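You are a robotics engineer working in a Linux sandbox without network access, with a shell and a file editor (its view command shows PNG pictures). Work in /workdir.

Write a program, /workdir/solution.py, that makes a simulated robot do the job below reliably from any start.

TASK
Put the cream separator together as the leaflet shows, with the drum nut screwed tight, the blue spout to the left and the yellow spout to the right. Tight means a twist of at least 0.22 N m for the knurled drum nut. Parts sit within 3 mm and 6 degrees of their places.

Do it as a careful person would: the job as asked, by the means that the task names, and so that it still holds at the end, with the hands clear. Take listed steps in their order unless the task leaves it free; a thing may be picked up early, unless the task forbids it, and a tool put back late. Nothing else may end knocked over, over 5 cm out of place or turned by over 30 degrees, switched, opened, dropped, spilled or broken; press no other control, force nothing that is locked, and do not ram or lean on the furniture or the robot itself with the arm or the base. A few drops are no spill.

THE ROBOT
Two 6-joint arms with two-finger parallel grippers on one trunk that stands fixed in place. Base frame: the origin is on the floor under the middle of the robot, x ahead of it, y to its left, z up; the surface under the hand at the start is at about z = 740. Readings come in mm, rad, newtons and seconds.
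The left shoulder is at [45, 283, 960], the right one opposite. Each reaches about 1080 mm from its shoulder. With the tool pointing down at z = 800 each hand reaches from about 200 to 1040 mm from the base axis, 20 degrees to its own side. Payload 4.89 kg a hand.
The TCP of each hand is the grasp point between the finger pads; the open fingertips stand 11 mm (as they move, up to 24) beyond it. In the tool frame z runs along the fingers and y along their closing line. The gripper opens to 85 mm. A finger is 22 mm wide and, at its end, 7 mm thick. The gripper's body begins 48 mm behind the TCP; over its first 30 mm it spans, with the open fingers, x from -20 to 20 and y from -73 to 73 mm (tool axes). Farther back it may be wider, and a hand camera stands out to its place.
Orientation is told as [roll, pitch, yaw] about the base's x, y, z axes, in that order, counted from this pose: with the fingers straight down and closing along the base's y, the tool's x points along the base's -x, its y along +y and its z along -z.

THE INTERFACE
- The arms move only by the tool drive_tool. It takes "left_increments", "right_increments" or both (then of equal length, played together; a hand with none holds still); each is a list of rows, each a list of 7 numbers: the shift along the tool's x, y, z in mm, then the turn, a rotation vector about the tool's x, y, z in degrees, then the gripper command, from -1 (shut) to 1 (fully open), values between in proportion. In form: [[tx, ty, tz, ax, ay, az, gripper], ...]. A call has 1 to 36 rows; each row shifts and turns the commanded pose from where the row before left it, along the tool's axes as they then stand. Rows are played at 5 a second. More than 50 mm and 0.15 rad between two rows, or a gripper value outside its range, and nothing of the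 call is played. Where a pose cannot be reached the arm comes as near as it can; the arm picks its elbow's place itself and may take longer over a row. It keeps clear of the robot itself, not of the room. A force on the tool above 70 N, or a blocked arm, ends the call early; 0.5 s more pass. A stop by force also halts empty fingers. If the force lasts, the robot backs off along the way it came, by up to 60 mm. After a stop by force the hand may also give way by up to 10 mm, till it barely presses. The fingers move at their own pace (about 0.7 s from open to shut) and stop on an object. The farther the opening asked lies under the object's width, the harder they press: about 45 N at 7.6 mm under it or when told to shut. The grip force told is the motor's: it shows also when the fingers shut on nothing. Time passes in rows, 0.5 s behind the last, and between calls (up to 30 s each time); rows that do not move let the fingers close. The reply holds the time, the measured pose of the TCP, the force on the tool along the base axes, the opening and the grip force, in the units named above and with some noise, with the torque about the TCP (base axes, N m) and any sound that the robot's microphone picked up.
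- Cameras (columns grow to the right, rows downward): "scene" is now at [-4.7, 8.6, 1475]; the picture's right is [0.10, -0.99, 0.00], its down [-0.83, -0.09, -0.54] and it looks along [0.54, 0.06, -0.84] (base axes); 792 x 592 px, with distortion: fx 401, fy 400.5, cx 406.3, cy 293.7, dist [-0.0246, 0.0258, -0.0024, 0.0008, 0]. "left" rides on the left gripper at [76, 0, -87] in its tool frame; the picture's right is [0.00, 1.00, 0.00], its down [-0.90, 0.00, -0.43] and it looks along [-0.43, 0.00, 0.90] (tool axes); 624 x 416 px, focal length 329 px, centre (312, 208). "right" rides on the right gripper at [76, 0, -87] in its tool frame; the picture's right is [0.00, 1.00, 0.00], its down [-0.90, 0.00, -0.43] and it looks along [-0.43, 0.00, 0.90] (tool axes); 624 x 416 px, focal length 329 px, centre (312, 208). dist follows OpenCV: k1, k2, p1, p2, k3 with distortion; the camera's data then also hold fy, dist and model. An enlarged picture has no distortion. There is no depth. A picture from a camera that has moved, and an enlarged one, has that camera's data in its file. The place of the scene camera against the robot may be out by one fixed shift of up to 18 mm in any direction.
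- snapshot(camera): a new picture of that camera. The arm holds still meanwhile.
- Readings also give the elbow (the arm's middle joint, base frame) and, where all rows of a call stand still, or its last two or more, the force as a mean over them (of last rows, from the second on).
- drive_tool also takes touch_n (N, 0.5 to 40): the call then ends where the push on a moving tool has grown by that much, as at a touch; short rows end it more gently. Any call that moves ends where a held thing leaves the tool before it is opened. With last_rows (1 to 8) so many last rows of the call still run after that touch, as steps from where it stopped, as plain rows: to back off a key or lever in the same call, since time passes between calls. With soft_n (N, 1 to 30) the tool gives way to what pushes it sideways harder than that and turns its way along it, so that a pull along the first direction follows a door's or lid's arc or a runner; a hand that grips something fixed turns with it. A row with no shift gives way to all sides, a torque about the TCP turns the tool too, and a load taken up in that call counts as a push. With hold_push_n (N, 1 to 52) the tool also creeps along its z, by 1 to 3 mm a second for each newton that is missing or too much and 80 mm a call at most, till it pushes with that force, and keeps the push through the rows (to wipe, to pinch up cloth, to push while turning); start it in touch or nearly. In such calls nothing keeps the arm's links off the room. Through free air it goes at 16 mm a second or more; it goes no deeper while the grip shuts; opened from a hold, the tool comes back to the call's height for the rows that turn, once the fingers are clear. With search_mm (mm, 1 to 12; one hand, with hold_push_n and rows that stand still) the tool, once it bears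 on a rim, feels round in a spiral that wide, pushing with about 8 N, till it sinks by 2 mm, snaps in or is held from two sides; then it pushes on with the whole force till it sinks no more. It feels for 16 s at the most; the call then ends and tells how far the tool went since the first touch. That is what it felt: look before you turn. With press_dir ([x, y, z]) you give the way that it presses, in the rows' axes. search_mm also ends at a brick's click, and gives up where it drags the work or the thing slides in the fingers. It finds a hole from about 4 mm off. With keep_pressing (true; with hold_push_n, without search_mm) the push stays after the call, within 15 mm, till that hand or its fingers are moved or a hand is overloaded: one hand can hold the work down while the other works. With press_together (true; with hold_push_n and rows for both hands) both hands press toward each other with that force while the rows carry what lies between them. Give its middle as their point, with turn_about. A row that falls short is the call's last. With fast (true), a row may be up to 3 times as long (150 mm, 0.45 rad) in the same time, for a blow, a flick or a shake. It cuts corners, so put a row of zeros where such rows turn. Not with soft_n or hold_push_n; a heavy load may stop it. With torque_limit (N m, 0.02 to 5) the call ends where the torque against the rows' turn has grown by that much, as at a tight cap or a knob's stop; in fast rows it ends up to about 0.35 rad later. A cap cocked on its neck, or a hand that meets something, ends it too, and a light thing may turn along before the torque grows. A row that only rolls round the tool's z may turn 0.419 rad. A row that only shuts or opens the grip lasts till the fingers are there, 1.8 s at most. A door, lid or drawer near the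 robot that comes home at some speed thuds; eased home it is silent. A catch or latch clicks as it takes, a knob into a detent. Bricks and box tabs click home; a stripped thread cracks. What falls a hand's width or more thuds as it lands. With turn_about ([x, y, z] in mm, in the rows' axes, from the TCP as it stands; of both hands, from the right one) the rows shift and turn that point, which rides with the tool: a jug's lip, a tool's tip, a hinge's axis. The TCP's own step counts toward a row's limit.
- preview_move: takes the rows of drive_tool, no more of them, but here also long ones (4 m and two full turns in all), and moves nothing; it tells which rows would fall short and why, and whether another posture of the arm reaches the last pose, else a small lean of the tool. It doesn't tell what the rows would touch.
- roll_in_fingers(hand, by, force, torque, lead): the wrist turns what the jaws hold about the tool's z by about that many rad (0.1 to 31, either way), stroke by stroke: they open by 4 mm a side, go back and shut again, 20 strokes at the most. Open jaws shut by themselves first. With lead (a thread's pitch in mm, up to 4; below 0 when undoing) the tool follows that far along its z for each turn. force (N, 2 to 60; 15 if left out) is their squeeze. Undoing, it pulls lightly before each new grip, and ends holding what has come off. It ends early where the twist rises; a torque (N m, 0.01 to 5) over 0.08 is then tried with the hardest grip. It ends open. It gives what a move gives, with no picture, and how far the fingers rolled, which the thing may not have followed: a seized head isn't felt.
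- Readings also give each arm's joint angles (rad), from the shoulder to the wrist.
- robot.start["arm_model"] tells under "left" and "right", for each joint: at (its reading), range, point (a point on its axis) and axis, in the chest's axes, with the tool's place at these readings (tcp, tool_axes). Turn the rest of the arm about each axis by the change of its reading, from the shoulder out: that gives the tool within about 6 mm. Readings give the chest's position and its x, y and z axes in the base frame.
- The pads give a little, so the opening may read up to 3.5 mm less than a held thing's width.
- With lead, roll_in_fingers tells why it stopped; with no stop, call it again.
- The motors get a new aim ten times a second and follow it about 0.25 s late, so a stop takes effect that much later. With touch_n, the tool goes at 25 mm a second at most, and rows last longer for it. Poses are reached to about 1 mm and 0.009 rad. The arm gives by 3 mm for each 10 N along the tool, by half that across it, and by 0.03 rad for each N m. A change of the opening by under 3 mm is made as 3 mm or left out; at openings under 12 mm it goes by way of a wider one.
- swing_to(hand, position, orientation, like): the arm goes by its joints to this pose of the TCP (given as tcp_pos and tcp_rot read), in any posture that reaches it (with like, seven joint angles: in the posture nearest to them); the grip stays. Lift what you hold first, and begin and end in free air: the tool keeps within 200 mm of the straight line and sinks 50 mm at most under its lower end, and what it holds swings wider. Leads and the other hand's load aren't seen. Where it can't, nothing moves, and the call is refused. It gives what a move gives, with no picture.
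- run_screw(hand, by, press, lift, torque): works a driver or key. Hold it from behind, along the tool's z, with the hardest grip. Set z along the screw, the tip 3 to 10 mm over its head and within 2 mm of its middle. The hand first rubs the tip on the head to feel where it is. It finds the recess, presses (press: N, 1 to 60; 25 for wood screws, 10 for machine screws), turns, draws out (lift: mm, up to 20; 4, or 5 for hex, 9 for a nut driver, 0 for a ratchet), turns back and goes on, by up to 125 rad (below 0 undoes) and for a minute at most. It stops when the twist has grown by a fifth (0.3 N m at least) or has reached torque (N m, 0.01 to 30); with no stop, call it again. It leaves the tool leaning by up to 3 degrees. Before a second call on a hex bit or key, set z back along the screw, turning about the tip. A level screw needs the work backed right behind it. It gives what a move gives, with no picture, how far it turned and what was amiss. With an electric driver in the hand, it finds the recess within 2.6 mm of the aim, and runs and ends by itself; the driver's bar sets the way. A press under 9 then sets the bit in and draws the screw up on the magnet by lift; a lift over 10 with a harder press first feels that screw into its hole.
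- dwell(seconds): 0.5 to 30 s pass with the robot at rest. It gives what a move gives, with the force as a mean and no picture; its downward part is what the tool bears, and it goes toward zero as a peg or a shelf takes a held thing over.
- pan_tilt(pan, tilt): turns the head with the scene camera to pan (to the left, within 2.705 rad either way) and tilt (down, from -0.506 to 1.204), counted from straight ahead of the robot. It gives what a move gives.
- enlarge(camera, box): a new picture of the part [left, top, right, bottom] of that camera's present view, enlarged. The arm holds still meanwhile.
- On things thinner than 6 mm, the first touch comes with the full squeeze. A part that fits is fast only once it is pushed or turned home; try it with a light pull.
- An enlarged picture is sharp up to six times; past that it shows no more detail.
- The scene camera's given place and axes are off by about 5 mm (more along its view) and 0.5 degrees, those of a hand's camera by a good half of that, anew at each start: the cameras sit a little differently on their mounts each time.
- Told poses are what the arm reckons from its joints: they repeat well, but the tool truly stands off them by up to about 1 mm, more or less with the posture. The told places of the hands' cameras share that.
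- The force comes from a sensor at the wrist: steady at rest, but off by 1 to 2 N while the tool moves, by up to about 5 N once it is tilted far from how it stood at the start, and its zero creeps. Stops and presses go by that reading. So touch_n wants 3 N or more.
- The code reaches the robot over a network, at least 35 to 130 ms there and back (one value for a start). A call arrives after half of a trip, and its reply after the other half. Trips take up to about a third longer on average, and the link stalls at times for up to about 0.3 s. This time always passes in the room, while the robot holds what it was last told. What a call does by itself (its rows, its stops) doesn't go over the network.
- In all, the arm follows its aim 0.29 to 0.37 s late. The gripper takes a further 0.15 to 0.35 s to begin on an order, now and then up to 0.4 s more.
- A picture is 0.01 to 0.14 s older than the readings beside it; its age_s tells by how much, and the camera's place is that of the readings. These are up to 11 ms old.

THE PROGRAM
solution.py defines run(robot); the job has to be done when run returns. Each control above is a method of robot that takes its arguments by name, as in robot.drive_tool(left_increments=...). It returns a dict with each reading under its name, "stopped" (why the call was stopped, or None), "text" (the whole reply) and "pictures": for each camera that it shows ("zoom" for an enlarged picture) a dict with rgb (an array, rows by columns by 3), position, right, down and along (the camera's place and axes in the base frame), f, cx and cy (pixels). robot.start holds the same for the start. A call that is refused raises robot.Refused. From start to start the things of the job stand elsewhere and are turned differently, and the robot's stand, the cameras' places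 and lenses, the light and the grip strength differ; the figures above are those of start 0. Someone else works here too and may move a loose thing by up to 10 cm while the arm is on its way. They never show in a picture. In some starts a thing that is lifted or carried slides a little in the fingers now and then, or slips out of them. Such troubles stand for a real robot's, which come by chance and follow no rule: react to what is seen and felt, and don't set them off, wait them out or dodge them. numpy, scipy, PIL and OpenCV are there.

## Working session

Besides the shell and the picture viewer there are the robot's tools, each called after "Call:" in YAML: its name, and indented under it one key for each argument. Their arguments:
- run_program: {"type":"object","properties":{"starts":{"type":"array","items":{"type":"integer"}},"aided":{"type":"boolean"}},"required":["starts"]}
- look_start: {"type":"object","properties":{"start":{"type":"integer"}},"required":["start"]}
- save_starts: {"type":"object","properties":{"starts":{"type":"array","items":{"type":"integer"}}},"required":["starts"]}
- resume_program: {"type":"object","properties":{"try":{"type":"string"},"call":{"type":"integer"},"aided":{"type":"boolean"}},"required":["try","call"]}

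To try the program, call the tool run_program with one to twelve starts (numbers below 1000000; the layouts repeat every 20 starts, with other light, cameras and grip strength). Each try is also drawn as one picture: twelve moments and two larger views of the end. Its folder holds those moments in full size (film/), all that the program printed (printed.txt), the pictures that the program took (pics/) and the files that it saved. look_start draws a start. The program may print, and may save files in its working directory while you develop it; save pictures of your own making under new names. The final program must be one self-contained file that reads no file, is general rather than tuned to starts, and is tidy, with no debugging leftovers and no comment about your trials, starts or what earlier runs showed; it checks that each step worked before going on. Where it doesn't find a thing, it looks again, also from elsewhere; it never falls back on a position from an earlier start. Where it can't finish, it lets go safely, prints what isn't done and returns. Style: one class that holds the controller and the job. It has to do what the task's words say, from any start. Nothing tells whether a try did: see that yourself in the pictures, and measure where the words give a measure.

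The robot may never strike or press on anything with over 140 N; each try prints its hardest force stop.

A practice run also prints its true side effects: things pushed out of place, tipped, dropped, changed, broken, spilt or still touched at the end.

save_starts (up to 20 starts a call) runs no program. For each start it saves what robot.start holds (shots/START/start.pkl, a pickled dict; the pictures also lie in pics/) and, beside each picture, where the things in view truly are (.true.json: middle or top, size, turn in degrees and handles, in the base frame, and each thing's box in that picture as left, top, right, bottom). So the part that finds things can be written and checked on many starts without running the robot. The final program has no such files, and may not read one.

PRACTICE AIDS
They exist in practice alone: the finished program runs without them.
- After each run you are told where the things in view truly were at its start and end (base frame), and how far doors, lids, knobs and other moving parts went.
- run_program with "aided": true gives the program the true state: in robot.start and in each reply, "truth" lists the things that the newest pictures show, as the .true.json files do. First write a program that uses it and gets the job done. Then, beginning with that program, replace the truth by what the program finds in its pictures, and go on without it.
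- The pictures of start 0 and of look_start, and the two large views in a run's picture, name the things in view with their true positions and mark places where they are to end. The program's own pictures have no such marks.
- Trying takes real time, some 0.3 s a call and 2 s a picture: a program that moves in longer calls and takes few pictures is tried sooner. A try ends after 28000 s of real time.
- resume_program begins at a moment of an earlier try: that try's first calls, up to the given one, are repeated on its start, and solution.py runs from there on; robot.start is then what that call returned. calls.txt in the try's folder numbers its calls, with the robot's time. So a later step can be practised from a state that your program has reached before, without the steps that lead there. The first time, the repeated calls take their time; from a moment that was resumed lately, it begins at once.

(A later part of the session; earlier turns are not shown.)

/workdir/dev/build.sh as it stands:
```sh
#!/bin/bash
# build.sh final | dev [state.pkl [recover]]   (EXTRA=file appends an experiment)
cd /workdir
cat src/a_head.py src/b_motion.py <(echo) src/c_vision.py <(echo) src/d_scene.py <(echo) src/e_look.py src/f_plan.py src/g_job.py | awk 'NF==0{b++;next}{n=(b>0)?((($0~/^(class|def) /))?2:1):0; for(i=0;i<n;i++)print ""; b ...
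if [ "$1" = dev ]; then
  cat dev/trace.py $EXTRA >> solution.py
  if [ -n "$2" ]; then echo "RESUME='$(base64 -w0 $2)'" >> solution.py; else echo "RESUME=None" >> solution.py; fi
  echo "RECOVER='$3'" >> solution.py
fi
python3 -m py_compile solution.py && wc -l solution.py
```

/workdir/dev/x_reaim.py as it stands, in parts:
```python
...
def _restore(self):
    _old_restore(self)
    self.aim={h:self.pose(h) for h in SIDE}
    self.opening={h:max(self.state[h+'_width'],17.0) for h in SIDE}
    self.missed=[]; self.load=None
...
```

```bash
cd /workdir; sed -i "s/max(self.state\[h+'_width'\],17.0)/float(np.clip(self.state[h+'_width'],17,85))/" dev/x_reaim.py; cat dev/x_reaim.py; EXTRA=dev/x_reaim.py dev/build.sh dev runs/045_start1024/state_c0065.pkl recover
```

```text
_old_restore=Traced.restore
def _restore(self):
    _old_restore(self)
    self.aim={h:self.pose(h) for h in SIDE}
    self.opening={h:float(np.clip(self.state[h+'_width'],17,85)) for h in SIDE}
    self.missed=[]; self.load=None
Traced.restore=_restore
1861 solution.py
```

Call:
resume_program:
  try: "044_start1024"
  call: 111
  aided: true

```text
start 1024: the program ran to its end; ended at 887 s after 330 calls; force stops 0; side effects: none; picture: runs/047_start1024/film.png
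truly, at the start (base frame, mm): separator motor middle [565.0, 153.0, 792.0], turned -91.0 degrees; drum base middle [390.0, -16.0, 799.0], turned -93.0 degrees; rubber seal middle [388.0, 208.0, 759.0], turned -84.0 degrees; cone disc middle [704.0, 70.0, 753.0], turned 121.0 degrees; cone disc middle [532.0, -10.0, 753.0], turned 118.0 degrees; cone disc middle [562.0, -117.0, 753.0], turned -179.0 degrees; cone disc middle [744.0, 182.0, 753.0], turned 67.0 degrees; cone disc middle [643.0, -42.0, 753.0], turned 4.0 degrees; cone disc middle [675.0, -152.0, 753.0], turned -14.0 degrees; parting disc middle [658.0, -314.0, 755.0], turned -88.0 degrees; drum hood middle [556.0, -310.0, 786.0], turned -162.0 degrees; skim milk spout middle [407.0, 511.0, 777.0], turned 89.0 degrees; cream spout middle [393.0, -201.0, 763.0], turned -92.0 degrees; float chamber middle [603.0, 369.0, 771.0], turned -89.0 degrees; float middle [493.0, 286.0, 752.0], turned -106.0 degrees; milk bowl middle [642.0, 593.0, 781.0], turned -9.0 degrees
truly, at the end (base frame, mm): separator motor middle [565.0, 153.0, 792.0], turned -91.0 degrees; skim milk spout middle [565.0, 181.0, 875.0], turned 90.0 degrees; cream spout middle [565.0, 124.0, 907.0], turned -90.0 degrees; float chamber middle [564.0, 153.0, 941.0], turned -89.0 degrees; float middle [565.0, 153.0, 953.0], turned -121.0 degrees; milk bowl middle [565.0, 153.0, 1005.0], turned -9.0 degrees; milk stopper middle [564.0, 153.0, 1023.0], turned -81.0 degrees; drying board middle [384.0, 239.0, 751.0], turned -84.0 degrees
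[238s c99]   search [<seal [406.6 173.9 756. ] h0.0 l0.0 m1.34>] -> None  cpu17.4
[799s c341]    STOP stopped in row 11 (left hand): the held thing left the tool; the commanded pose is now the measured 
Trouble: stopped in row 11 (left hand): the held thing left the tool; the commanded pose is now the measured one.
The separator is assembled.
[887s c395] end
```

```bash
cd /workdir; head -40 runs/047_start1024/log.txt | cut -c1-230
```

```text
[181s c65] ===== recover 
[212s c82]   locate  -> <stopper [378.4 294.3 745.6] h0.0 l0.0 m1.11>  v032_locate_stopper 
[212s c82]   verify [<stopper [379.  293.7 746. ] h0.0 l0.0 m0.90>] -> None  
[212s c82]   take_stock  -> None hood(557,-310)1.39 disc(563,-117)1.37 disc(643,-42)1.35 seal(407,174)1.34 yell(395,-171)1.33 disc(675,-153)1.33 disc(532,-11)1.33 blue(407,481)1.33 cham(603,368)1.30 nut(403,112)1.29 disc(704,70)1.
[215s c84]   inspect [base, 0.05] -> <base [565.  151.9 814.7] h-89.9 l0.1 m1.01> | true-est [-0.   0.  -1.2] yaw-91.0 tilt0 v033_inspect_base 
[215s c84] ===== install seal
[215s c85]   plan_seating [<seal [406.6 173.9 756. ] h0.0 l0.0 m1.34>] -> <way yaw-60 lean50 hold t-50 w5.5 usual out0> left 
[221s c87]   locate  -> None  v034_locate_seal 
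[238s c99]   recognise [seal, <views>, [406.6 173.9 759. ]] -> <seal [405.6 178.7 748.9] h175.6 l13.7 m0.73> | true-est [-0.1 -0.3  0.2] yaw-83.0 tilt14 v038_examine_seal cpu16.5
[238s c99]   examine [seal, [406.6 173.9 759. ]] -> True  cpu17.1
[238s c99]   search [<seal [406.6 173.9 756. ] h0.0 l0.0 m1.34>] -> None  cpu17.4
[238s c100]   plan_seating [<seal [405.6 178.7 748.9] h175.6 l13.7 m0.73>] -> <way yaw-129 lean51 hold t-50 w5.5 usual out0> left 
[264s c102]   locate  -> <seal [405.2 178.9 749.4] h175.6 l14.2 m0.88> | true-est [ 0.2 -0.4 -0.3] yaw-83.0 tilt14 v039_locate_seal 
[268s c104]   feel free at [376.3 187.7 782.1] vs goal [ 0.6 -0.2  0.1] F[-3.9, -1.8, -0.4] w16.8
[268s c105]   gauge m0.91 d_in_tool [0.1 0.7 0.3] [ 0. -0. -0.] | true-est [-0.5 -0.2 -0.1] yaw-83.0 tilt14 v040_gauge_seal
[269s c106]   grip [left, 0] -> 5.70  
[275s c109]   gauge m0.95 d_in_tool [-0.2 -0.7 -1. ] [-1.4  1.5  0.2] | true-est [ 0.8  1.3 -0.9] yaw-18.0 tilt1 v041_gauge_seal
[283s c111]   feel touch at [537.4 127.2 850. ] vs goal [-1.1 -0.4  9.8] F[-1.3, -0.6, 3.0] w5.7
[285s c112]   grip [left, 13] -> 13.20  
[291s c115]   inspect [seal, -45.00] -> <seal [564.  152.  823.1] h-0.0 l0.3 m0.66> | true-est [-0.  -0.  -1.1] yaw-19.0 tilt0 v042_inspect_seal 
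[291s c115] ===== install disc
[291s c116]   plan_seating [<disc [704.2  70.1 740. ] h0.0 l0.0 m1.29>] -> <way yaw-0 lean0 hold t0 w30.5 usual out0> left 
[296s c118]   locate  -> <disc [703.7  69.8 740.1] h0.0 l0.0 m0.89> | true-est [ 0.3  0.2 -0.6] yaw121.0 tilt0 v043_locate_disc 
[300s c120]   feel free at [703.5  69.8 784.3] vs goal [-0.2 -0.   0. ] F[0.3, -0.1, 1.3] w48.3
[300s c121]   gauge m0.93 d_in_tool [0.1 0.1 0.5] [ 0. -0.  0.] | true-est [ 0.4  0.1 -0.1] yaw121.0 tilt0 v044_gauge_disc
[302s c122]   grip [left, 0] -> 30.90  
[307s c125]   gauge m0.93 d_in_tool [0.  0.2 0.5] [-0. -0. -0.] | true-est [-0.1  0.1  0.9] yaw121.0 tilt0 v045_gauge_disc
[315s c127]   feel touch at [564.8 152.6 884.8] vs goal [-0.   0.5  6.8] F[0.4, -0.4, 1.6] w30.9
[316s c128]   grip [left, 42] -> 42.00  
[320s c131]   inspect [disc, 0.11] -> <disc [565.2 152.6 826.1] h0.0 l0.3 m0.68> | true-est [-0.1  0.3  0.4] yaw121.0 tilt0 v046_inspect_disc 
[320s c131] ===== install disc
[320s c132]   plan_seating [<disc [531.7 -10.9 740. ] h0.0 l0.0 m1.33>] -> <way yaw-0 lean0 hold t0 w30.5 usual out0> left 
[325s c134]   locate  -> <disc [531.5 -10.3 739.9] h0.0 l0.0 m0.85> | true-est [ 0.5  0.3 -0.4] yaw118.0 tilt0 v047_locate_disc 
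[329s c136]   feel free at [532.  -10.1 784. ] vs goal [ 0.5  0.2 -0.1] F[0.1, 0.2, 1.3] w48.3
[329s c137]   gauge m0.94 d_in_tool [-0.   0.2  0.1] [ 0.  0. -0.] | true-est [ 0.5  0.1 -0.3] yaw118.0 tilt0 v048_gauge_disc
[331s c138]   grip [left, 0] -> 30.90  
[336s c141]   gauge m0.92 d_in_tool [-0.1  0.2  0.3] [ 0. -0. -0.] | true-est [0.2 0.3 0.4] yaw118.0 tilt0 v049_gauge_disc
[344s c143]   feel touch at [566.3 151.4 884.9] vs goal [ 1.  -0.7  6.9] F[-0.3, 0.0, 2.3] w30.9
[345s c144]   grip [left, 42] -> 42.00  
[349s c147]   inspect [disc, 0.11] -> <disc [565.5 151.9 835.4] h0.0 l0.4 m0.64> | true-est [-0.4  0.1 -0.9] yaw118.0 tilt0 v050_inspect_disc 
```

```bash
cd /workdir; cat src/c_vision.py
```

```text
    # ------------------------------------------------------------------ geometry

    @staticmethod
    def turn(axis, angle):
        return Rotation.from_euler(axis, angle, degrees=True).as_matrix()

    @staticmethod
    def wrap(angle, period=360):
        return (angle + period / 2) % period - period / 2

    @staticmethod
    def heading(rot):
        return np.degrees(np.arctan2(rot[1, 0], rot[0, 0]))

    @staticmethod
    def lean(rot):
        return np.degrees(np.arccos(np.clip(rot[2, 2], -1, 1)))

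    @staticmethod
    def circle(radius, height, angles):
        """Points round a part's axis; the arguments broadcast against each other."""
        radius, height, angles = np.broadcast_arrays(radius, height, np.radians(angles))
        return np.stack([radius * np.cos(angles), radius * np.sin(angles), height], -1)

    @staticmethod
    def tip(width):
        """How far the fingertips stand beyond the TCP at an opening."""
        return np.sqrt(57.5 ** 2 - (width / 2 - 5.5) ** 2) - 33

    def tool(self, yaw=0.0, tilt=0.0):
        """Orientation of a tool that points down; tilt leans the fingers away from the camera."""
        return self.turn('z', yaw) @ self.turn('y', -tilt) @ TOOL_DOWN

    @staticmethod
    def size(name):
        """A part's radius and height."""
        return np.max(PARTS[name].body, 0)

    def middle(self, thing):
        return thing.pos + thing.rot[:, 2] * self.size(thing.name)[1] / 2

    def overturned(self, thing):
        """A part whose two faces look alike, taken to lie the other way up."""
        return Record(**{**vars(thing), 'pos': 2 * self.middle(thing) - thing.pos,
                         'rot': thing.rot @ self.turn('x', 180)})

    def bottom(self, thing):
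        """The height of a part's lowest point."""
        return TABLE + self.over_table(self.surface(thing))

    def finger_boxes(self, width):
        """One finger as boxes (x, y and z ranges in the tool frame); the other mirrors it."""
        gap, tip = width / 2, self.tip(width)
        return [((-11, 11), (gap, gap + 7.5), (tip - 12, tip)),
                ((-11, 11), (gap, gap + 14), (tip - 38, tip - 12)),
                ((-14, 14), (gap + 3, gap + 32), (tip - 56, tip - 38)),
                ((-19, 19), (min(gap + 3, 14), 62 + gap / 4), (-85, tip - 56))]

    # ------------------------------------------------------------------ pictures

    def make_view(self, hand, picture, tcp, width):
        """A picture with its camera's corrected place; what the fingers hide is blanked."""
        left, _, right = np.linalg.svd(np.array([picture[k] for k in ('right', 'down', 'along')]).T)
        tool = left @ right @ CAMERA_AXES.T
        view = Record(hand=hand, image=picture['rgb'].astype(np.float32), f=picture['f'],
                      centre=np.array([picture['cx'], picture['cy']]), tool=(tcp, tool))
        self.mount(view, self.offsets[hand])
        hidden = np.zeros(view.image.shape[:2], np.uint8)
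        for box in self.finger_boxes(width):
            corners = np.stack(np.meshgrid(*box), -1).reshape(-1, 3)
            for side in (1, -1):
                outline = self.project(view, tcp + (corners * [1, side, 1]) @ tool.T)
                cv2.fillConvexPoly(hidden, cv2.convexHull(outline.astype(np.int32)), 1)
        margin = 1 + 2 * int(view.f / 160)
        view.image[cv2.dilate(hidden, np.ones((margin, margin), np.uint8)) > 0] = np.nan
        return view

    @staticmethod
    def mount(view, offset):
        """Corrects a view for how its camera sits on the hand (shift in mm, turn in mrad)."""
        tcp, tool = view.tool
        view.origin = tcp + tool @ (CAMERA_PLACE + offset[:3])
        view.axes = tool @ CAMERA_AXES @ Rotation.from_rotvec(offset[3:] * 1e-3).as_matrix()

    @staticmethod
    def project(view, points):
        local = (points - view.origin) @ view.axes
        return local[..., :2] / np.maximum(local[..., 2:], 5) * view.f + view.centre

    def sample(self, view, points, image=None):
        """Colours at a 2-D array of points; NaN where the view doesn't show them."""
        pixels = (self.project(view, points) - 0.5).astype(np.float32)
        return cv2.remap(view.image if image is None else image, pixels, None, cv2.INTER_LINEAR,
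                         borderValue=(np.nan,) * 3)

    @staticmethod
    @cache
    def field(name):
        """The signed distance from a part's half section, at 4 cells a mm from 60 mm below it."""
        section = np.zeros((960, 620), np.uint8)
        cv2.fillPoly(section, [np.int32((np.array(PARTS[name].body) + [0, 60]) * 4)], 1)
        return np.float32(distance_transform_edt(1 - section) - distance_transform_edt(section)) / 4

    def outside(self, name, points):
        """How far points in a part's frame lie outside its body."""
        radius, height = np.hypot(points[..., 0], points[..., 1]), points[..., 2] + 60
        column, row = np.minimum(radius, 154), np.clip(height, 0, 239)
        return (self.field(name)[(row * 4).astype(int), (column * 4).astype(int)]
                + np.hypot(radius - column, height - row))

    def exposed(self, name, points, eye):
        """Which points of a part its own body doesn't hide from an eye; all in the part's frame."""
        rays = eye - points
        rays /= np.linalg.norm(rays, axis=-1, keepdims=True)
        steps = np.arange(1.5, min(2 * self.size(name).max(), 130), dtype=np.float32)[:, None]
        path = np.float32(points[..., None, :]) + np.float32(rays[..., None, :]) * steps
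        return self.outside(name, path).min(-1) > -0.4

    # ------------------------------------------------------------------ finding parts

    def candidates(self, name, view, pos, rot, reach, step, count=1):
        """The places in the plane of a part's foot where its rings match a picture best."""
        scale = view.f / np.linalg.norm(pos - view.origin)
        image = cv2.GaussianBlur(view.image, (0, 0), max(0.4 * step * scale, 0.5))
        half = int(reach / step)
        match = seen = 0
        for height in {z for _, z in PARTS[name].rings}:
            radii = [r / step for r, z in PARTS[name].rings if z == height]
            rim = int(max(radii)) + 2
            line = np.arange(-half - rim, half + rim + 1) * step
            plane = np.stack(np.broadcast_arrays(line[None], line[:, None], height), -1)
            patch = self.sample(view, pos + plane @ rot.T, image)
            gy, gx = np.gradient(patch, axis=(0, 1))
            xx, yy, xy = (gx * gx).sum(-1), (gy * gy).sum(-1), (gx * gy).sum(-1)
            power = xx + yy + 40
            y, x = np.mgrid[-rim:rim + 1, -rim:rim + 1]
            ring = sum(np.clip(1 - abs(np.hypot(x, y) - r), 0, 1) / (2 * np.pi * r) for r in radii)
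            twice = 2 * np.arctan2(y, x)
            along, across, valid = (
                cv2.filter2D(np.nan_to_num(field).astype(np.float32), -1,
                             (ring * kernel).astype(np.float32))[rim:-rim, rim:-rim]
                for field, kernel in (((xx - yy) / power, np.cos(twice)),
                                      (2 * xy / power, np.sin(twice)), (np.isfinite(power), 1)))
            match, seen = match + along + across, seen + valid
        match = match / np.maximum(seen, 0.6 * len(PARTS[name].rings)) / PARTS[name].plain
        rows, columns = np.nonzero(match == maximum_filter(match, int(15 / step)))
        best = np.argsort(-match[rows, columns])[:count]
        return [(match[i, j], pos + rot @ [(j - half) * step, (i - half) * step, 0])
                for i, j in zip(rows[best], columns[best])]

    def outline(self, name, eye, whole):
        """The curves of a part that show as edges: points, tangents and which of them an eye sees.

        These are the rings of an upright part, or else (whole) all its corners and both flanks.
        """
        body = np.array(PARTS[name].body)
        rings = body[body[:, 0] > 0] if whole else np.array(PARTS[name].rings)
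        angles = np.arange(0, 360, 3.0)
        points = self.circle(rings[:, :1], rings[:, 1:], angles)
        tangents = self.circle(1, 0 * rings[:, 1:], angles + 90)
        real = np.ones(points.shape[:2], bool)
        if whole:
            sides = np.roll(body, -1, 0) - body
            lengths = np.linalg.norm(sides, axis=1) * (sides[:, 1] > 0)
            ends = np.r_[0, np.cumsum(lengths)]
            marks = (np.arange(120) + 0.5) / 120 * ends[-1]
            side = np.searchsorted(ends, marks) - 1
            share = (marks - ends[side]) / lengths[side]
            radius, height = (body[side] + sides[side] * share[:, None]).T
            slope = sides[side, 0] / sides[side, 1]
            cosine = (radius + slope * (eye[2] - height)) / np.hypot(*eye[:2])
            flank = np.arccos(cosine.clip(-1, 1))
            angles = np.degrees(np.arctan2(eye[1], eye[0]) + [[1], [-1]] * flank)
            points = np.vstack([points, self.circle(radius, height, angles)])
            tangents = np.vstack([tangents, self.circle(slope, 1, angles)])
            real = np.vstack([real, [abs(cosine) < 1] * 2])
        return points, tangents, real & self.exposed(name, points, eye)

    def edges(self, name, view, pos, rot, window, whole=False):
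        """The edges in a picture that lie within a window (mm) of a part's outline."""
        points, tangents, shown = self.outline(name, (view.origin - pos) @ rot, whole)
        pixels = self.project(view, pos + points @ rot.T)
        tangent = self.project(view, pos + (points + 0.01 * tangents) @ rot.T) - pixels
        normal = tangent[..., ::-1] * [1, -1] / (np.linalg.norm(tangent, axis=-1)[..., None] + 1e-9)
        scale = view.f / np.maximum((pos + points @ rot.T - view.origin) @ view.axes[:, 2], 5)
        pitch = np.maximum(window * scale, 1.2) / 10
        steps = np.arange(-16, 17)
        probes = pixels[:, :, None] + normal[:, :, None] * (pitch[..., None] * steps)[..., None]
        colours = cv2.remap(view.image, (probes - 0.5).astype(np.float32).reshape(-1, 33, 2), None,
                            cv2.INTER_LINEAR, borderValue=(np.nan,) * 3).reshape(-1, 120, 33, 3)
        slope = gaussian_filter(colours, (0, 0.7, 1.5, 0), order=(0, 0, 1, 0), truncate=3,
                                mode=('nearest', 'wrap', 'nearest', 'nearest'))[:, :, 5:-5]
        slope = np.linalg.norm(slope, axis=-1) / pitch[..., None]
        shown &= np.isfinite(slope).all(-1)
        slope = np.nan_to_num(slope)
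        peaks = (slope[..., 1:-1] > slope[..., :-2]) & (slope[..., 1:-1] >= slope[..., 2:])
        merit = peaks * np.sqrt(slope[..., 1:-1]) * np.exp(-(steps[6:-6] / 12) ** 2)
        best = merit.argmax(-1)[..., None]
        before, peak, after = (np.take_along_axis(slope, best + k, -1)[..., 0] for k in range(3))
        shift = best[..., 0] - 10 + (after - before) / (2 * (2 * peak - before - after) + 1e-9)
        found = shown & peaks.any(-1) & (peak > 1.5)
        return Record(view=view, points=points[found], normal=normal[found], scale=scale[found],
                      pixels=(pixels + normal * (pitch * shift)[..., None])[found],
                      weight=np.sqrt(peak / (peak + 8))[found], shown=shown.sum(), total=shown.size)

    def misfit(self, edges, pos, rot):
        """How far (mm) each edge lies from its ring."""
        gaps = self.project(edges.view, pos + edges.points @ rot.T) - edges.pixels
        return (gaps * edges.normal).sum(-1) / edges.scale

    def agreement(self, name, view, pos, rot, whole):
        """Near 1 where the visible outline of a part has a picture's edges right on it."""
        found = self.edges(name, view, pos, rot, 1.2, whole)
        hits = found.weight @ (abs(self.misfit(found, pos, rot)) < 0.2 + 0.4 / found.scale)
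        if whole:
            return hits / max(found.shown, 150) / 0.75
        return hits / max(found.shown, found.total / 4) / PARTS[name].plain

    def fit(self, name, views, pos, rot, play, frame=None, whole=False, windows=(2.0, 1.2, 0.8)):
        """Fits a part's outline to pictures, and tells how well it matches them.

        play: how far the pose may be off, as shifts and turns in frame, which is a pose too.
        """
        play = np.array(play, float)
        pivot, axes = frame or (pos, LEVEL)

        def moved(change):
            change = change * play
            spin = Rotation.from_rotvec(np.radians(axes @ change[3:])).as_matrix()
            return pivot + spin @ (pos - pivot) + axes @ change[:3], spin @ rot

        def residuals(change):
            pose = moved(change)
            gaps = np.concatenate([self.misfit(e, *pose) * e.weight for e in found]) / (window / 6)
            return np.concatenate([np.sign(gaps) * np.sqrt(np.log1p(gaps ** 2)), 3 * change])

        fits, loose = [], np.eye(6)[(play > 0.6 * windows[0]) & (len(views) == 1)]
        for change in [np.zeros(6)] + [sign * axis for axis in loose for sign in (1, -1)]:
            for window in windows:
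                found = [self.edges(name, view, *moved(change), window, whole) for view in views]
                change = least_squares(residuals, change, x_scale=1 / np.maximum(play, 0.1),
                                       max_nfev=15).x
            seen = Record(name=name)
            seen.pos, seen.rot = moved(change)
            seen.match = (np.mean([self.agreement(name, view, seen.pos, seen.rot, whole)
                                   for view in views]) - 0.01 * change @ change)
            fits.append(seen)
            if seen.match > 0.85:
                break
        return max(fits, key=lambda seen: seen.match)
```

```bash
cd /workdir; cat src/d_scene.py
```

```text
    def tint_match(self, colours, hand, colour):
        """0 to 1: how much pixels look like a named colour."""
        ratio = np.log((colours + 5) / (self.cloth[hand] + 5))
        look = np.stack([ratio.mean(-1), ratio[..., 0] - ratio[..., 1],
                         ratio[..., 2] - ratio[..., 1]], -1)
        usual, spread = COLOURS[colour]
        return 1 / (1 + ((((look - usual) / spread) ** 2).sum(-1) / 6) ** 2)

    def likeness(self, name, view, pos, rot=LEVEL):
        """0 to 1: how well the colours in a picture go with a part at this pose."""
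        eye, shares = (view.origin - pos) @ rot, []
        for radius, height, colour in PARTS[name].tints:
            points = self.circle(radius, height, np.arange(0, 360, 10.0))
            colours = self.sample(view, (pos + points @ rot.T)[None])[0]
            shown = np.isfinite(colours[:, 0]) & self.exposed(name, points, eye)
            if shown.sum() > 4:
                shares.append(np.median(self.tint_match(colours[shown], view.hand, colour)))
        return np.mean(shares) if shares else 0.0

    def aligned(self, thing, view, span=180):
        """A part's rotation with its x along the tube, lugs or notches that a picture shows.

        span: how far that may be from the present x. Within a small span, one notch is enough.
        """
        angles = np.arange(0, 360, 0.5)
        eye, contrast = (view.origin - thing.pos) @ thing.rot, []
        for radius, height, half in PARTS[thing.name].bar:
            across = np.degrees(half * np.linspace(-1.9, 1.9, 20) / radius)
            points = self.circle(radius, height, angles[:, None] + across)
            colours = self.sample(view, thing.pos + points @ thing.rot.T)
            one = colours[:, 5:8].mean(1) - colours[:, 2:5].mean(1)
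            other = colours[:, 12:15].mean(1) - colours[:, 15:18].mean(1)
            bar = np.sqrt(np.maximum((one * other).sum(-1), 0))
            if 'spout' in thing.name:
                bar *= self.tint_match(colours[:, 6:14].mean(1), view.hand, thing.name.split()[0])
            contrast.append(np.nan_to_num(bar) * self.exposed(thing.name, points[:, 10] + UP, eye))
        contrast = gaussian_filter1d(np.mean(contrast, 0), 1.5, mode='wrap')
        ends = [0] if 'spout' in thing.name else [0, 360]
        joint = sum(np.sqrt(np.roll(maximum_filter(contrast, 7, mode='wrap'), end)) for end in ends)
        joint = gaussian_filter1d(joint, 3, mode='wrap') * (abs(self.wrap(angles)) <= span)
        near = joint.argmax() + np.arange(-12, 13)
        peaks = [contrast[(near + end) % 720] for end in ends]
        if span < 90:
            peaks = [peak for peak in peaks if peak.max() >= 0.4 * np.max(peaks)]
        if min(map(max, peaks)) < 6:
            return None
        peaks = [np.maximum(peak - 0.5 * peak.max(), 0) for peak in peaks]
        return thing.rot @ self.turn('z', np.mean([peak @ near / peak.sum() / 2 for peak in peaks]))

    def along_tube(self, spout, views):
        """A spout's rotation by the first view that shows its tube."""
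        turns = (self.aligned(spout, view) for view in views)
        return next((rot for rot in turns if rot is not None), spout.rot)

    def label_side(self, motor, views):
        """The motor's rotation with its y pointing away from the green label."""
        greens = []
        for middle in (-90, 90):
            points = self.circle(np.array([[75.5], [73], [70.5]]), np.array([[28], [38], [48]]),
                                 middle + np.arange(-20, 21, 2.0))
            shares = []
            for view in views:
                eye = (view.origin - motor.pos) @ motor.rot
                colours = self.sample(view, motor.pos + points @ motor.rot.T)
                shown = np.isfinite(colours[..., 0]) & self.exposed('motor', points, eye)
                shares += list(self.tint_match(colours[shown], view.hand, 'green'))
            greens.append(np.mean(shares) if len(shares) > 20 else 0.15)
        return motor.rot if greens[0] > greens[1] else motor.rot @ self.turn('z', 180)

    def conflicts(self, name, pos, view, others):
        """Whether a part seen at pos would stand in another one or be hidden by it."""
        radius, height = self.size(name)
        top = pos + height * UP
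        for other in others:
            other_radius, other_height = self.size(other.name)
            if np.linalg.norm((other.pos - pos)[:2]) < 0.7 * (radius + other_radius):
                return True
            rise = max(other.pos[2] + other_height - top[2], 0) / (view.origin[2] - top[2])
            sight = top + (view.origin - top) * np.linspace(0, rise, 20)[:, None]
            if np.linalg.norm((sight - other.pos)[:, :2], axis=1).min() < other_radius:
                return True
        return False

    def identify(self, views, names, known):
        """Finds the named parts upright on the table in survey pictures, away from known things."""
        ranked, found = [], []
        for name in dict.fromkeys(names):
            options = []
            for view in views:
                below = np.r_[view.origin[:2] + [30, 0], TABLE + PARTS[name].rests[0]]
                for score, pos in self.candidates(name, view, below, LEVEL, 310, 1.5, 16):
                    options.append((score * self.likeness(name, view, pos), pos, view))
            for score, pos, view in options:
                second = [s for s, p, v in options if v is not view and np.linalg.norm(p - pos) < 7]
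                ranked.append((score + 0.25 * min(max(second, default=0), score), name, pos, view))
        # The stopper's head looks like the hole in any disc, so it comes last.
        ranked.sort(key=lambda option: (option[1] == 'stopper', -option[0]))
        for score, name, pos, view in ranked:
            wanted = score > 0.62 and sum(thing.name == name for thing in found) < names.count(name)
            mistaken = any(thing.name == name and np.linalg.norm(thing.pos - pos) < 10
                           for thing in self.mistaken)
            if wanted and not mistaken and not self.conflicts(name, pos, view, known + found):
                thing = Record(name=name, pos=pos, rot=LEVEL, match=score)
                if 'spout' in name:
                    thing.rot = self.along_tube(thing, [view] + views)
                found.append(thing)
        return found

    @staticmethod
    def table_grid(xs, ys):
        return np.stack(np.broadcast_arrays(xs[:, None], ys[None], TABLE), -1)

    @staticmethod
    def largest(mask, kernel):
        """The largest patch of a mask, without its thin parts."""
        patches, _ = label(cv2.morphologyEx(np.uint8(mask), cv2.MORPH_OPEN, np.ones(kernel)))
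        return patches == 1 + np.bincount(patches.ravel(), minlength=2)[1:].argmax()

    def trace_table(self, views):
        """The table's front, back, right and left edge."""
        xs, ys = np.arange(100, 1100, 5.0), np.arange(-900, 1000, 5.0)
        colours = [np.nan_to_num(self.sample(view, self.table_grid(xs, ys))) for view in views]
        cloth = np.any([self.tint_match(seen, view.hand, 'cloth') > 0.5
                        for seen, view in zip(colours, views)], 0)
        top = self.largest(cloth, (7, 7))
        xs, ys = xs[top.sum(1) > 20], ys[top.sum(0) > 20]
        if len(xs) < 80 or len(ys) < 160:
            raise RuntimeError('the table was not found')
        return xs[0], xs[-1], ys[0], ys[-1]

    def trace_leaflet(self, views):
        """The front, right and left end of the leaflet: its foot is a long, sharp step to white."""
        xs, ys = np.arange(600, 880, 2.0), np.arange(-650, 750, 5.0)
        plane = self.table_grid(xs, ys)
        light = np.log([self.sample(view, plane).mean(-1) + 5 for view in views])
        steps = light[:, 4:] - light[:, :-4]
        step = np.nansum(steps, 0) / np.maximum(np.isfinite(steps).sum(0), 1)
        rows, columns = np.nonzero(self.largest(maximum_filter(step, (3, 1)) > 0.25, (1, 15)))
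        if len(rows) == 0 or np.ptp(ys[columns]) < 300:
            return self.leaflet
        return xs[rows.min()] + 10, ys[columns.min()] - 8, ys[columns.max()] + 8

    def suspects(self, name, views):
        """Spots on the table where pictures show something that no known thing accounts for."""
        front, back, right, left = self.edges_of_table
        plane = self.table_grid(np.arange(front + 20, back - 15, 4.0),
                                np.arange(right + 15, left - 12, 4.0))
        shapes = [self.surface(thing)[:, :3] for thing in self.stack + self.loose]
        shapes += [self.circle(62, TABLE, np.arange(0, 360, 20)) + [x, y, 0] for x, y in self.board]
        if self.leaflet:
            foot, *ends = self.leaflet
            shapes.append(np.array([(foot + x, y, TABLE + z) for y in ends
                                    for x, z in ((-15, 0), (55, 270), (190, 0))]))
        busy = seen = 0
        for view in views:
            known = np.zeros(view.image.shape[:2], np.uint8)
            for shape in shapes:
                cv2.fillConvexPoly(known, cv2.convexHull(np.int32(self.project(view, shape))), 1)
            image = cv2.GaussianBlur(view.image, (0, 0), 0.8)
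            slopes = np.gradient(np.log(image + 20), axis=(0, 1))
            slope = np.sqrt(np.square(slopes).sum((0, -1)))
            tint = self.tint_match(np.nan_to_num(image), view.hand, PARTS[name].tints[0][2])
            marks = np.float32(np.clip(slope / 0.06 - 0.5, 0, 1) * (0.3 + tint))
            marks[cv2.dilate(known, np.ones((13, 13))) > 0] = np.nan
            marks = self.sample(view, plane, cv2.blur(marks, (3, 3)))
            busy, seen = busy + np.nan_to_num(marks), seen + np.isfinite(marks)
        busy = gaussian_filter(busy / np.maximum(seen, 1), max(self.size(name)) / 12 + 2)
        peaks = (busy == maximum_filter(busy, 25)) & (busy > 0.02)
        return plane[peaks][np.argsort(-busy[peaks])[:4]]

    def matcher(self, name, view, point, places):
        """A function that rates, for a part's rotation, each of the places for its middle."""
        shrink = max(max(self.size(name)) / 45, 0.8) * view.f / np.linalg.norm(point - view.origin)
        image = cv2.resize(view.image, None, fx=1 / shrink, fy=1 / shrink,
                           interpolation=cv2.INTER_AREA)
        gy, gx = np.nan_to_num(np.gradient(image, axis=(0, 1)))
        xx, yy, xy = (gx * gx).sum(-1), (gy * gy).sum(-1), (gx * gy).sum(-1)
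        directions = (xx - yy + 2j * xy) / (xx + yy + 40)
        known = np.zeros(directions.shape, np.uint8)
        for thing in self.stack + self.loose:
            eye = (view.origin - thing.pos) @ thing.rot
            points, _, shown = self.outline(thing.name, eye, False)
            for pixel in self.project(view, thing.pos + points[shown] @ thing.rot.T) / shrink:
                cv2.circle(known, np.int32(pixel), 1, 1, -1)
        directions[known > 0] *= 0.3
        spectrum = np.fft.fft2(gaussian_filter(directions, 1.0))

        def cells(pixels):
            return tuple((np.round(pixels / shrink).astype(int) % spectrum.shape[::-1]).T[::-1])

        def rate(rot):
            pos = point - rot[:, 2] * self.size(name)[1] / 2
            points, tangents, shown = self.outline(name, (view.origin - pos) @ rot, True)
            pixels, ahead = (self.project(view, pos + curve[shown] @ rot.T)
                             for curve in (points, points + 0.01 * tangents))
            pattern = np.zeros(spectrum.shape, complex)
            pattern[cells(pixels - shrink / 2)] = -np.exp(2j * np.angle((ahead - pixels) @ [1, 1j]))
            match = np.fft.ifft2(spectrum * np.conj(np.fft.fft2(pattern))).real
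            return match[shifts] / max(np.count_nonzero(pattern), 1) ** 0.7

        shifts = cells(self.project(view, places) - self.project(view, point))
        return rate

    def scan(self, name, views, point, reach):
        """The poses near a point in which a part, whichever way up, matches pictures best."""
        lines = [np.arange(-half, half, max(max(self.size(name)) / 40, 1.5)) for half in reach]
        places = point + np.stack(np.meshgrid(*lines), -1).reshape(-1, 3)
        matchers = [self.matcher(name, view, point, places) for view in views]
        options, best = [], []
        for lean in range(0, 181, 12):
            for bearing in np.linspace(0, 360, int(30 * np.sin(np.radians(lean))) + 1, False):
                rot = self.turn('z', bearing) @ self.turn('y', lean)
                option = Record(name=name, pos=-rot[:, 2] * self.size(name)[1] / 2, rot=rot)
                above = places[:, 2] + self.bottom(option) > TABLE - 4
                match = sum(rate(rot) for rate in matchers) * above
                option.pos, option.match = option.pos + places[match.argmax()], match.max()
                options.append(option)
        for option in sorted(options, key=lambda option: -option.match):
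            if all(option.rot[:, 2] @ other.rot[:, 2] < 0.94 for other in best):
                best.append(option)
        return best[:6]

    def overlaps(self, thing):
        """Whether a part at this pose would be a known thing over again, or stick in one."""
        points = self.surface(thing)[:, :3]
        gaps = np.min([self.distance(other, points) for other in self.stack + self.loose], 0)
        sunk = self.bottom(thing) < TABLE - 5
        return sunk or np.median(gaps) < 1.2 or np.percentile(gaps, 10) < -2

    def recognise(self, name, views, point):
        """The pose of a part that lies anyhow near a point, from close pictures, or None."""
        point = self.middle(self.scan(name, views, point, (45, 45, 30))[0])
        fits = []
        for seen in self.scan(name, views, point, (25, 25, 20)):
            for play, windows in ((6, (5.0, 3.0, 2.0)), (2, (2.0, 1.2, 0.8))):
                seen = self.fit(name, views, seen.pos, seen.rot, [play] * 6,
                                (self.middle(seen), LEVEL), True, windows)
            fits += [seen] if seen.match > 0.55 and not self.overlaps(seen) else []
        if not fits:
            return None
        seen = max(fits, key=lambda seen: seen.match)
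        if name in ('nut', 'seal') and self.lean(seen.rot) > 100:
            seen = self.overturned(seen)
        if 'spout' in name:
            seen.rot = self.along_tube(seen, views)
        if self.bottom(seen) < TABLE + 1.5:
            seen.pos[2] += TABLE - self.bottom(seen)
        return seen

    def calibrate(self, views, pos):
        """Finds how a hand's camera sits, and the motor's place, from views of the motor."""
        places = [self.candidates('motor', view, pos, LEVEL, 25, 0.8)[0][1] for view in views]
        state = np.r_[np.zeros(6), pos[:2]]

        def residuals(state):
            for view in views:
                self.mount(view, state[:6])
            gaps = [self.misfit(e, np.r_[state[6:], TABLE], LEVEL) * e.weight for e in found]
            return np.concatenate(gaps + [state[:6] * 0.1])

        for softness in (1.0, 0.3, 0.2):
            places = [self.fit('motor', [view], place, LEVEL, (3, 3, 3, 0, 0, 0)).pos
                      for view, place in zip(views, places)]
            found = [self.edges('motor', v, place, LEVEL, 1.0) for v, place in zip(views, places)]
            state = least_squares(residuals, state, loss='soft_l1', f_scale=softness).x
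            places = [np.r_[state[6:], TABLE]] * len(views)
        return state[:6], places[0], np.median(abs(residuals(state)))

    def table_colour(self, views):
        plane = self.table_grid(np.arange(290, 660, 5.0), np.arange(-450, 620, 5.0))
        return np.nanmedian([self.sample(view, plane) for view in views], (0, 1, 2))
```

```bash
cd /workdir; dev/build.sh final; awk 'length>100' solution.py | wc -l; python3 -m pyflakes solution.py 2>&1 | head; grep -n "open(\|pickle\|truth\|RESUME" solution.py; cmp solution.py /tmp/cand.py && echo same-as-cand; cp solution.py final_048.py; md5sum solution.py; rm -rf src_v5; cp -r src src_v5
```

```text
1749 solution.py
0
python3.13: No module named pyflakes
same-as-cand
c908d11ff1b1e4804731954035eb25d8  solution.py
```

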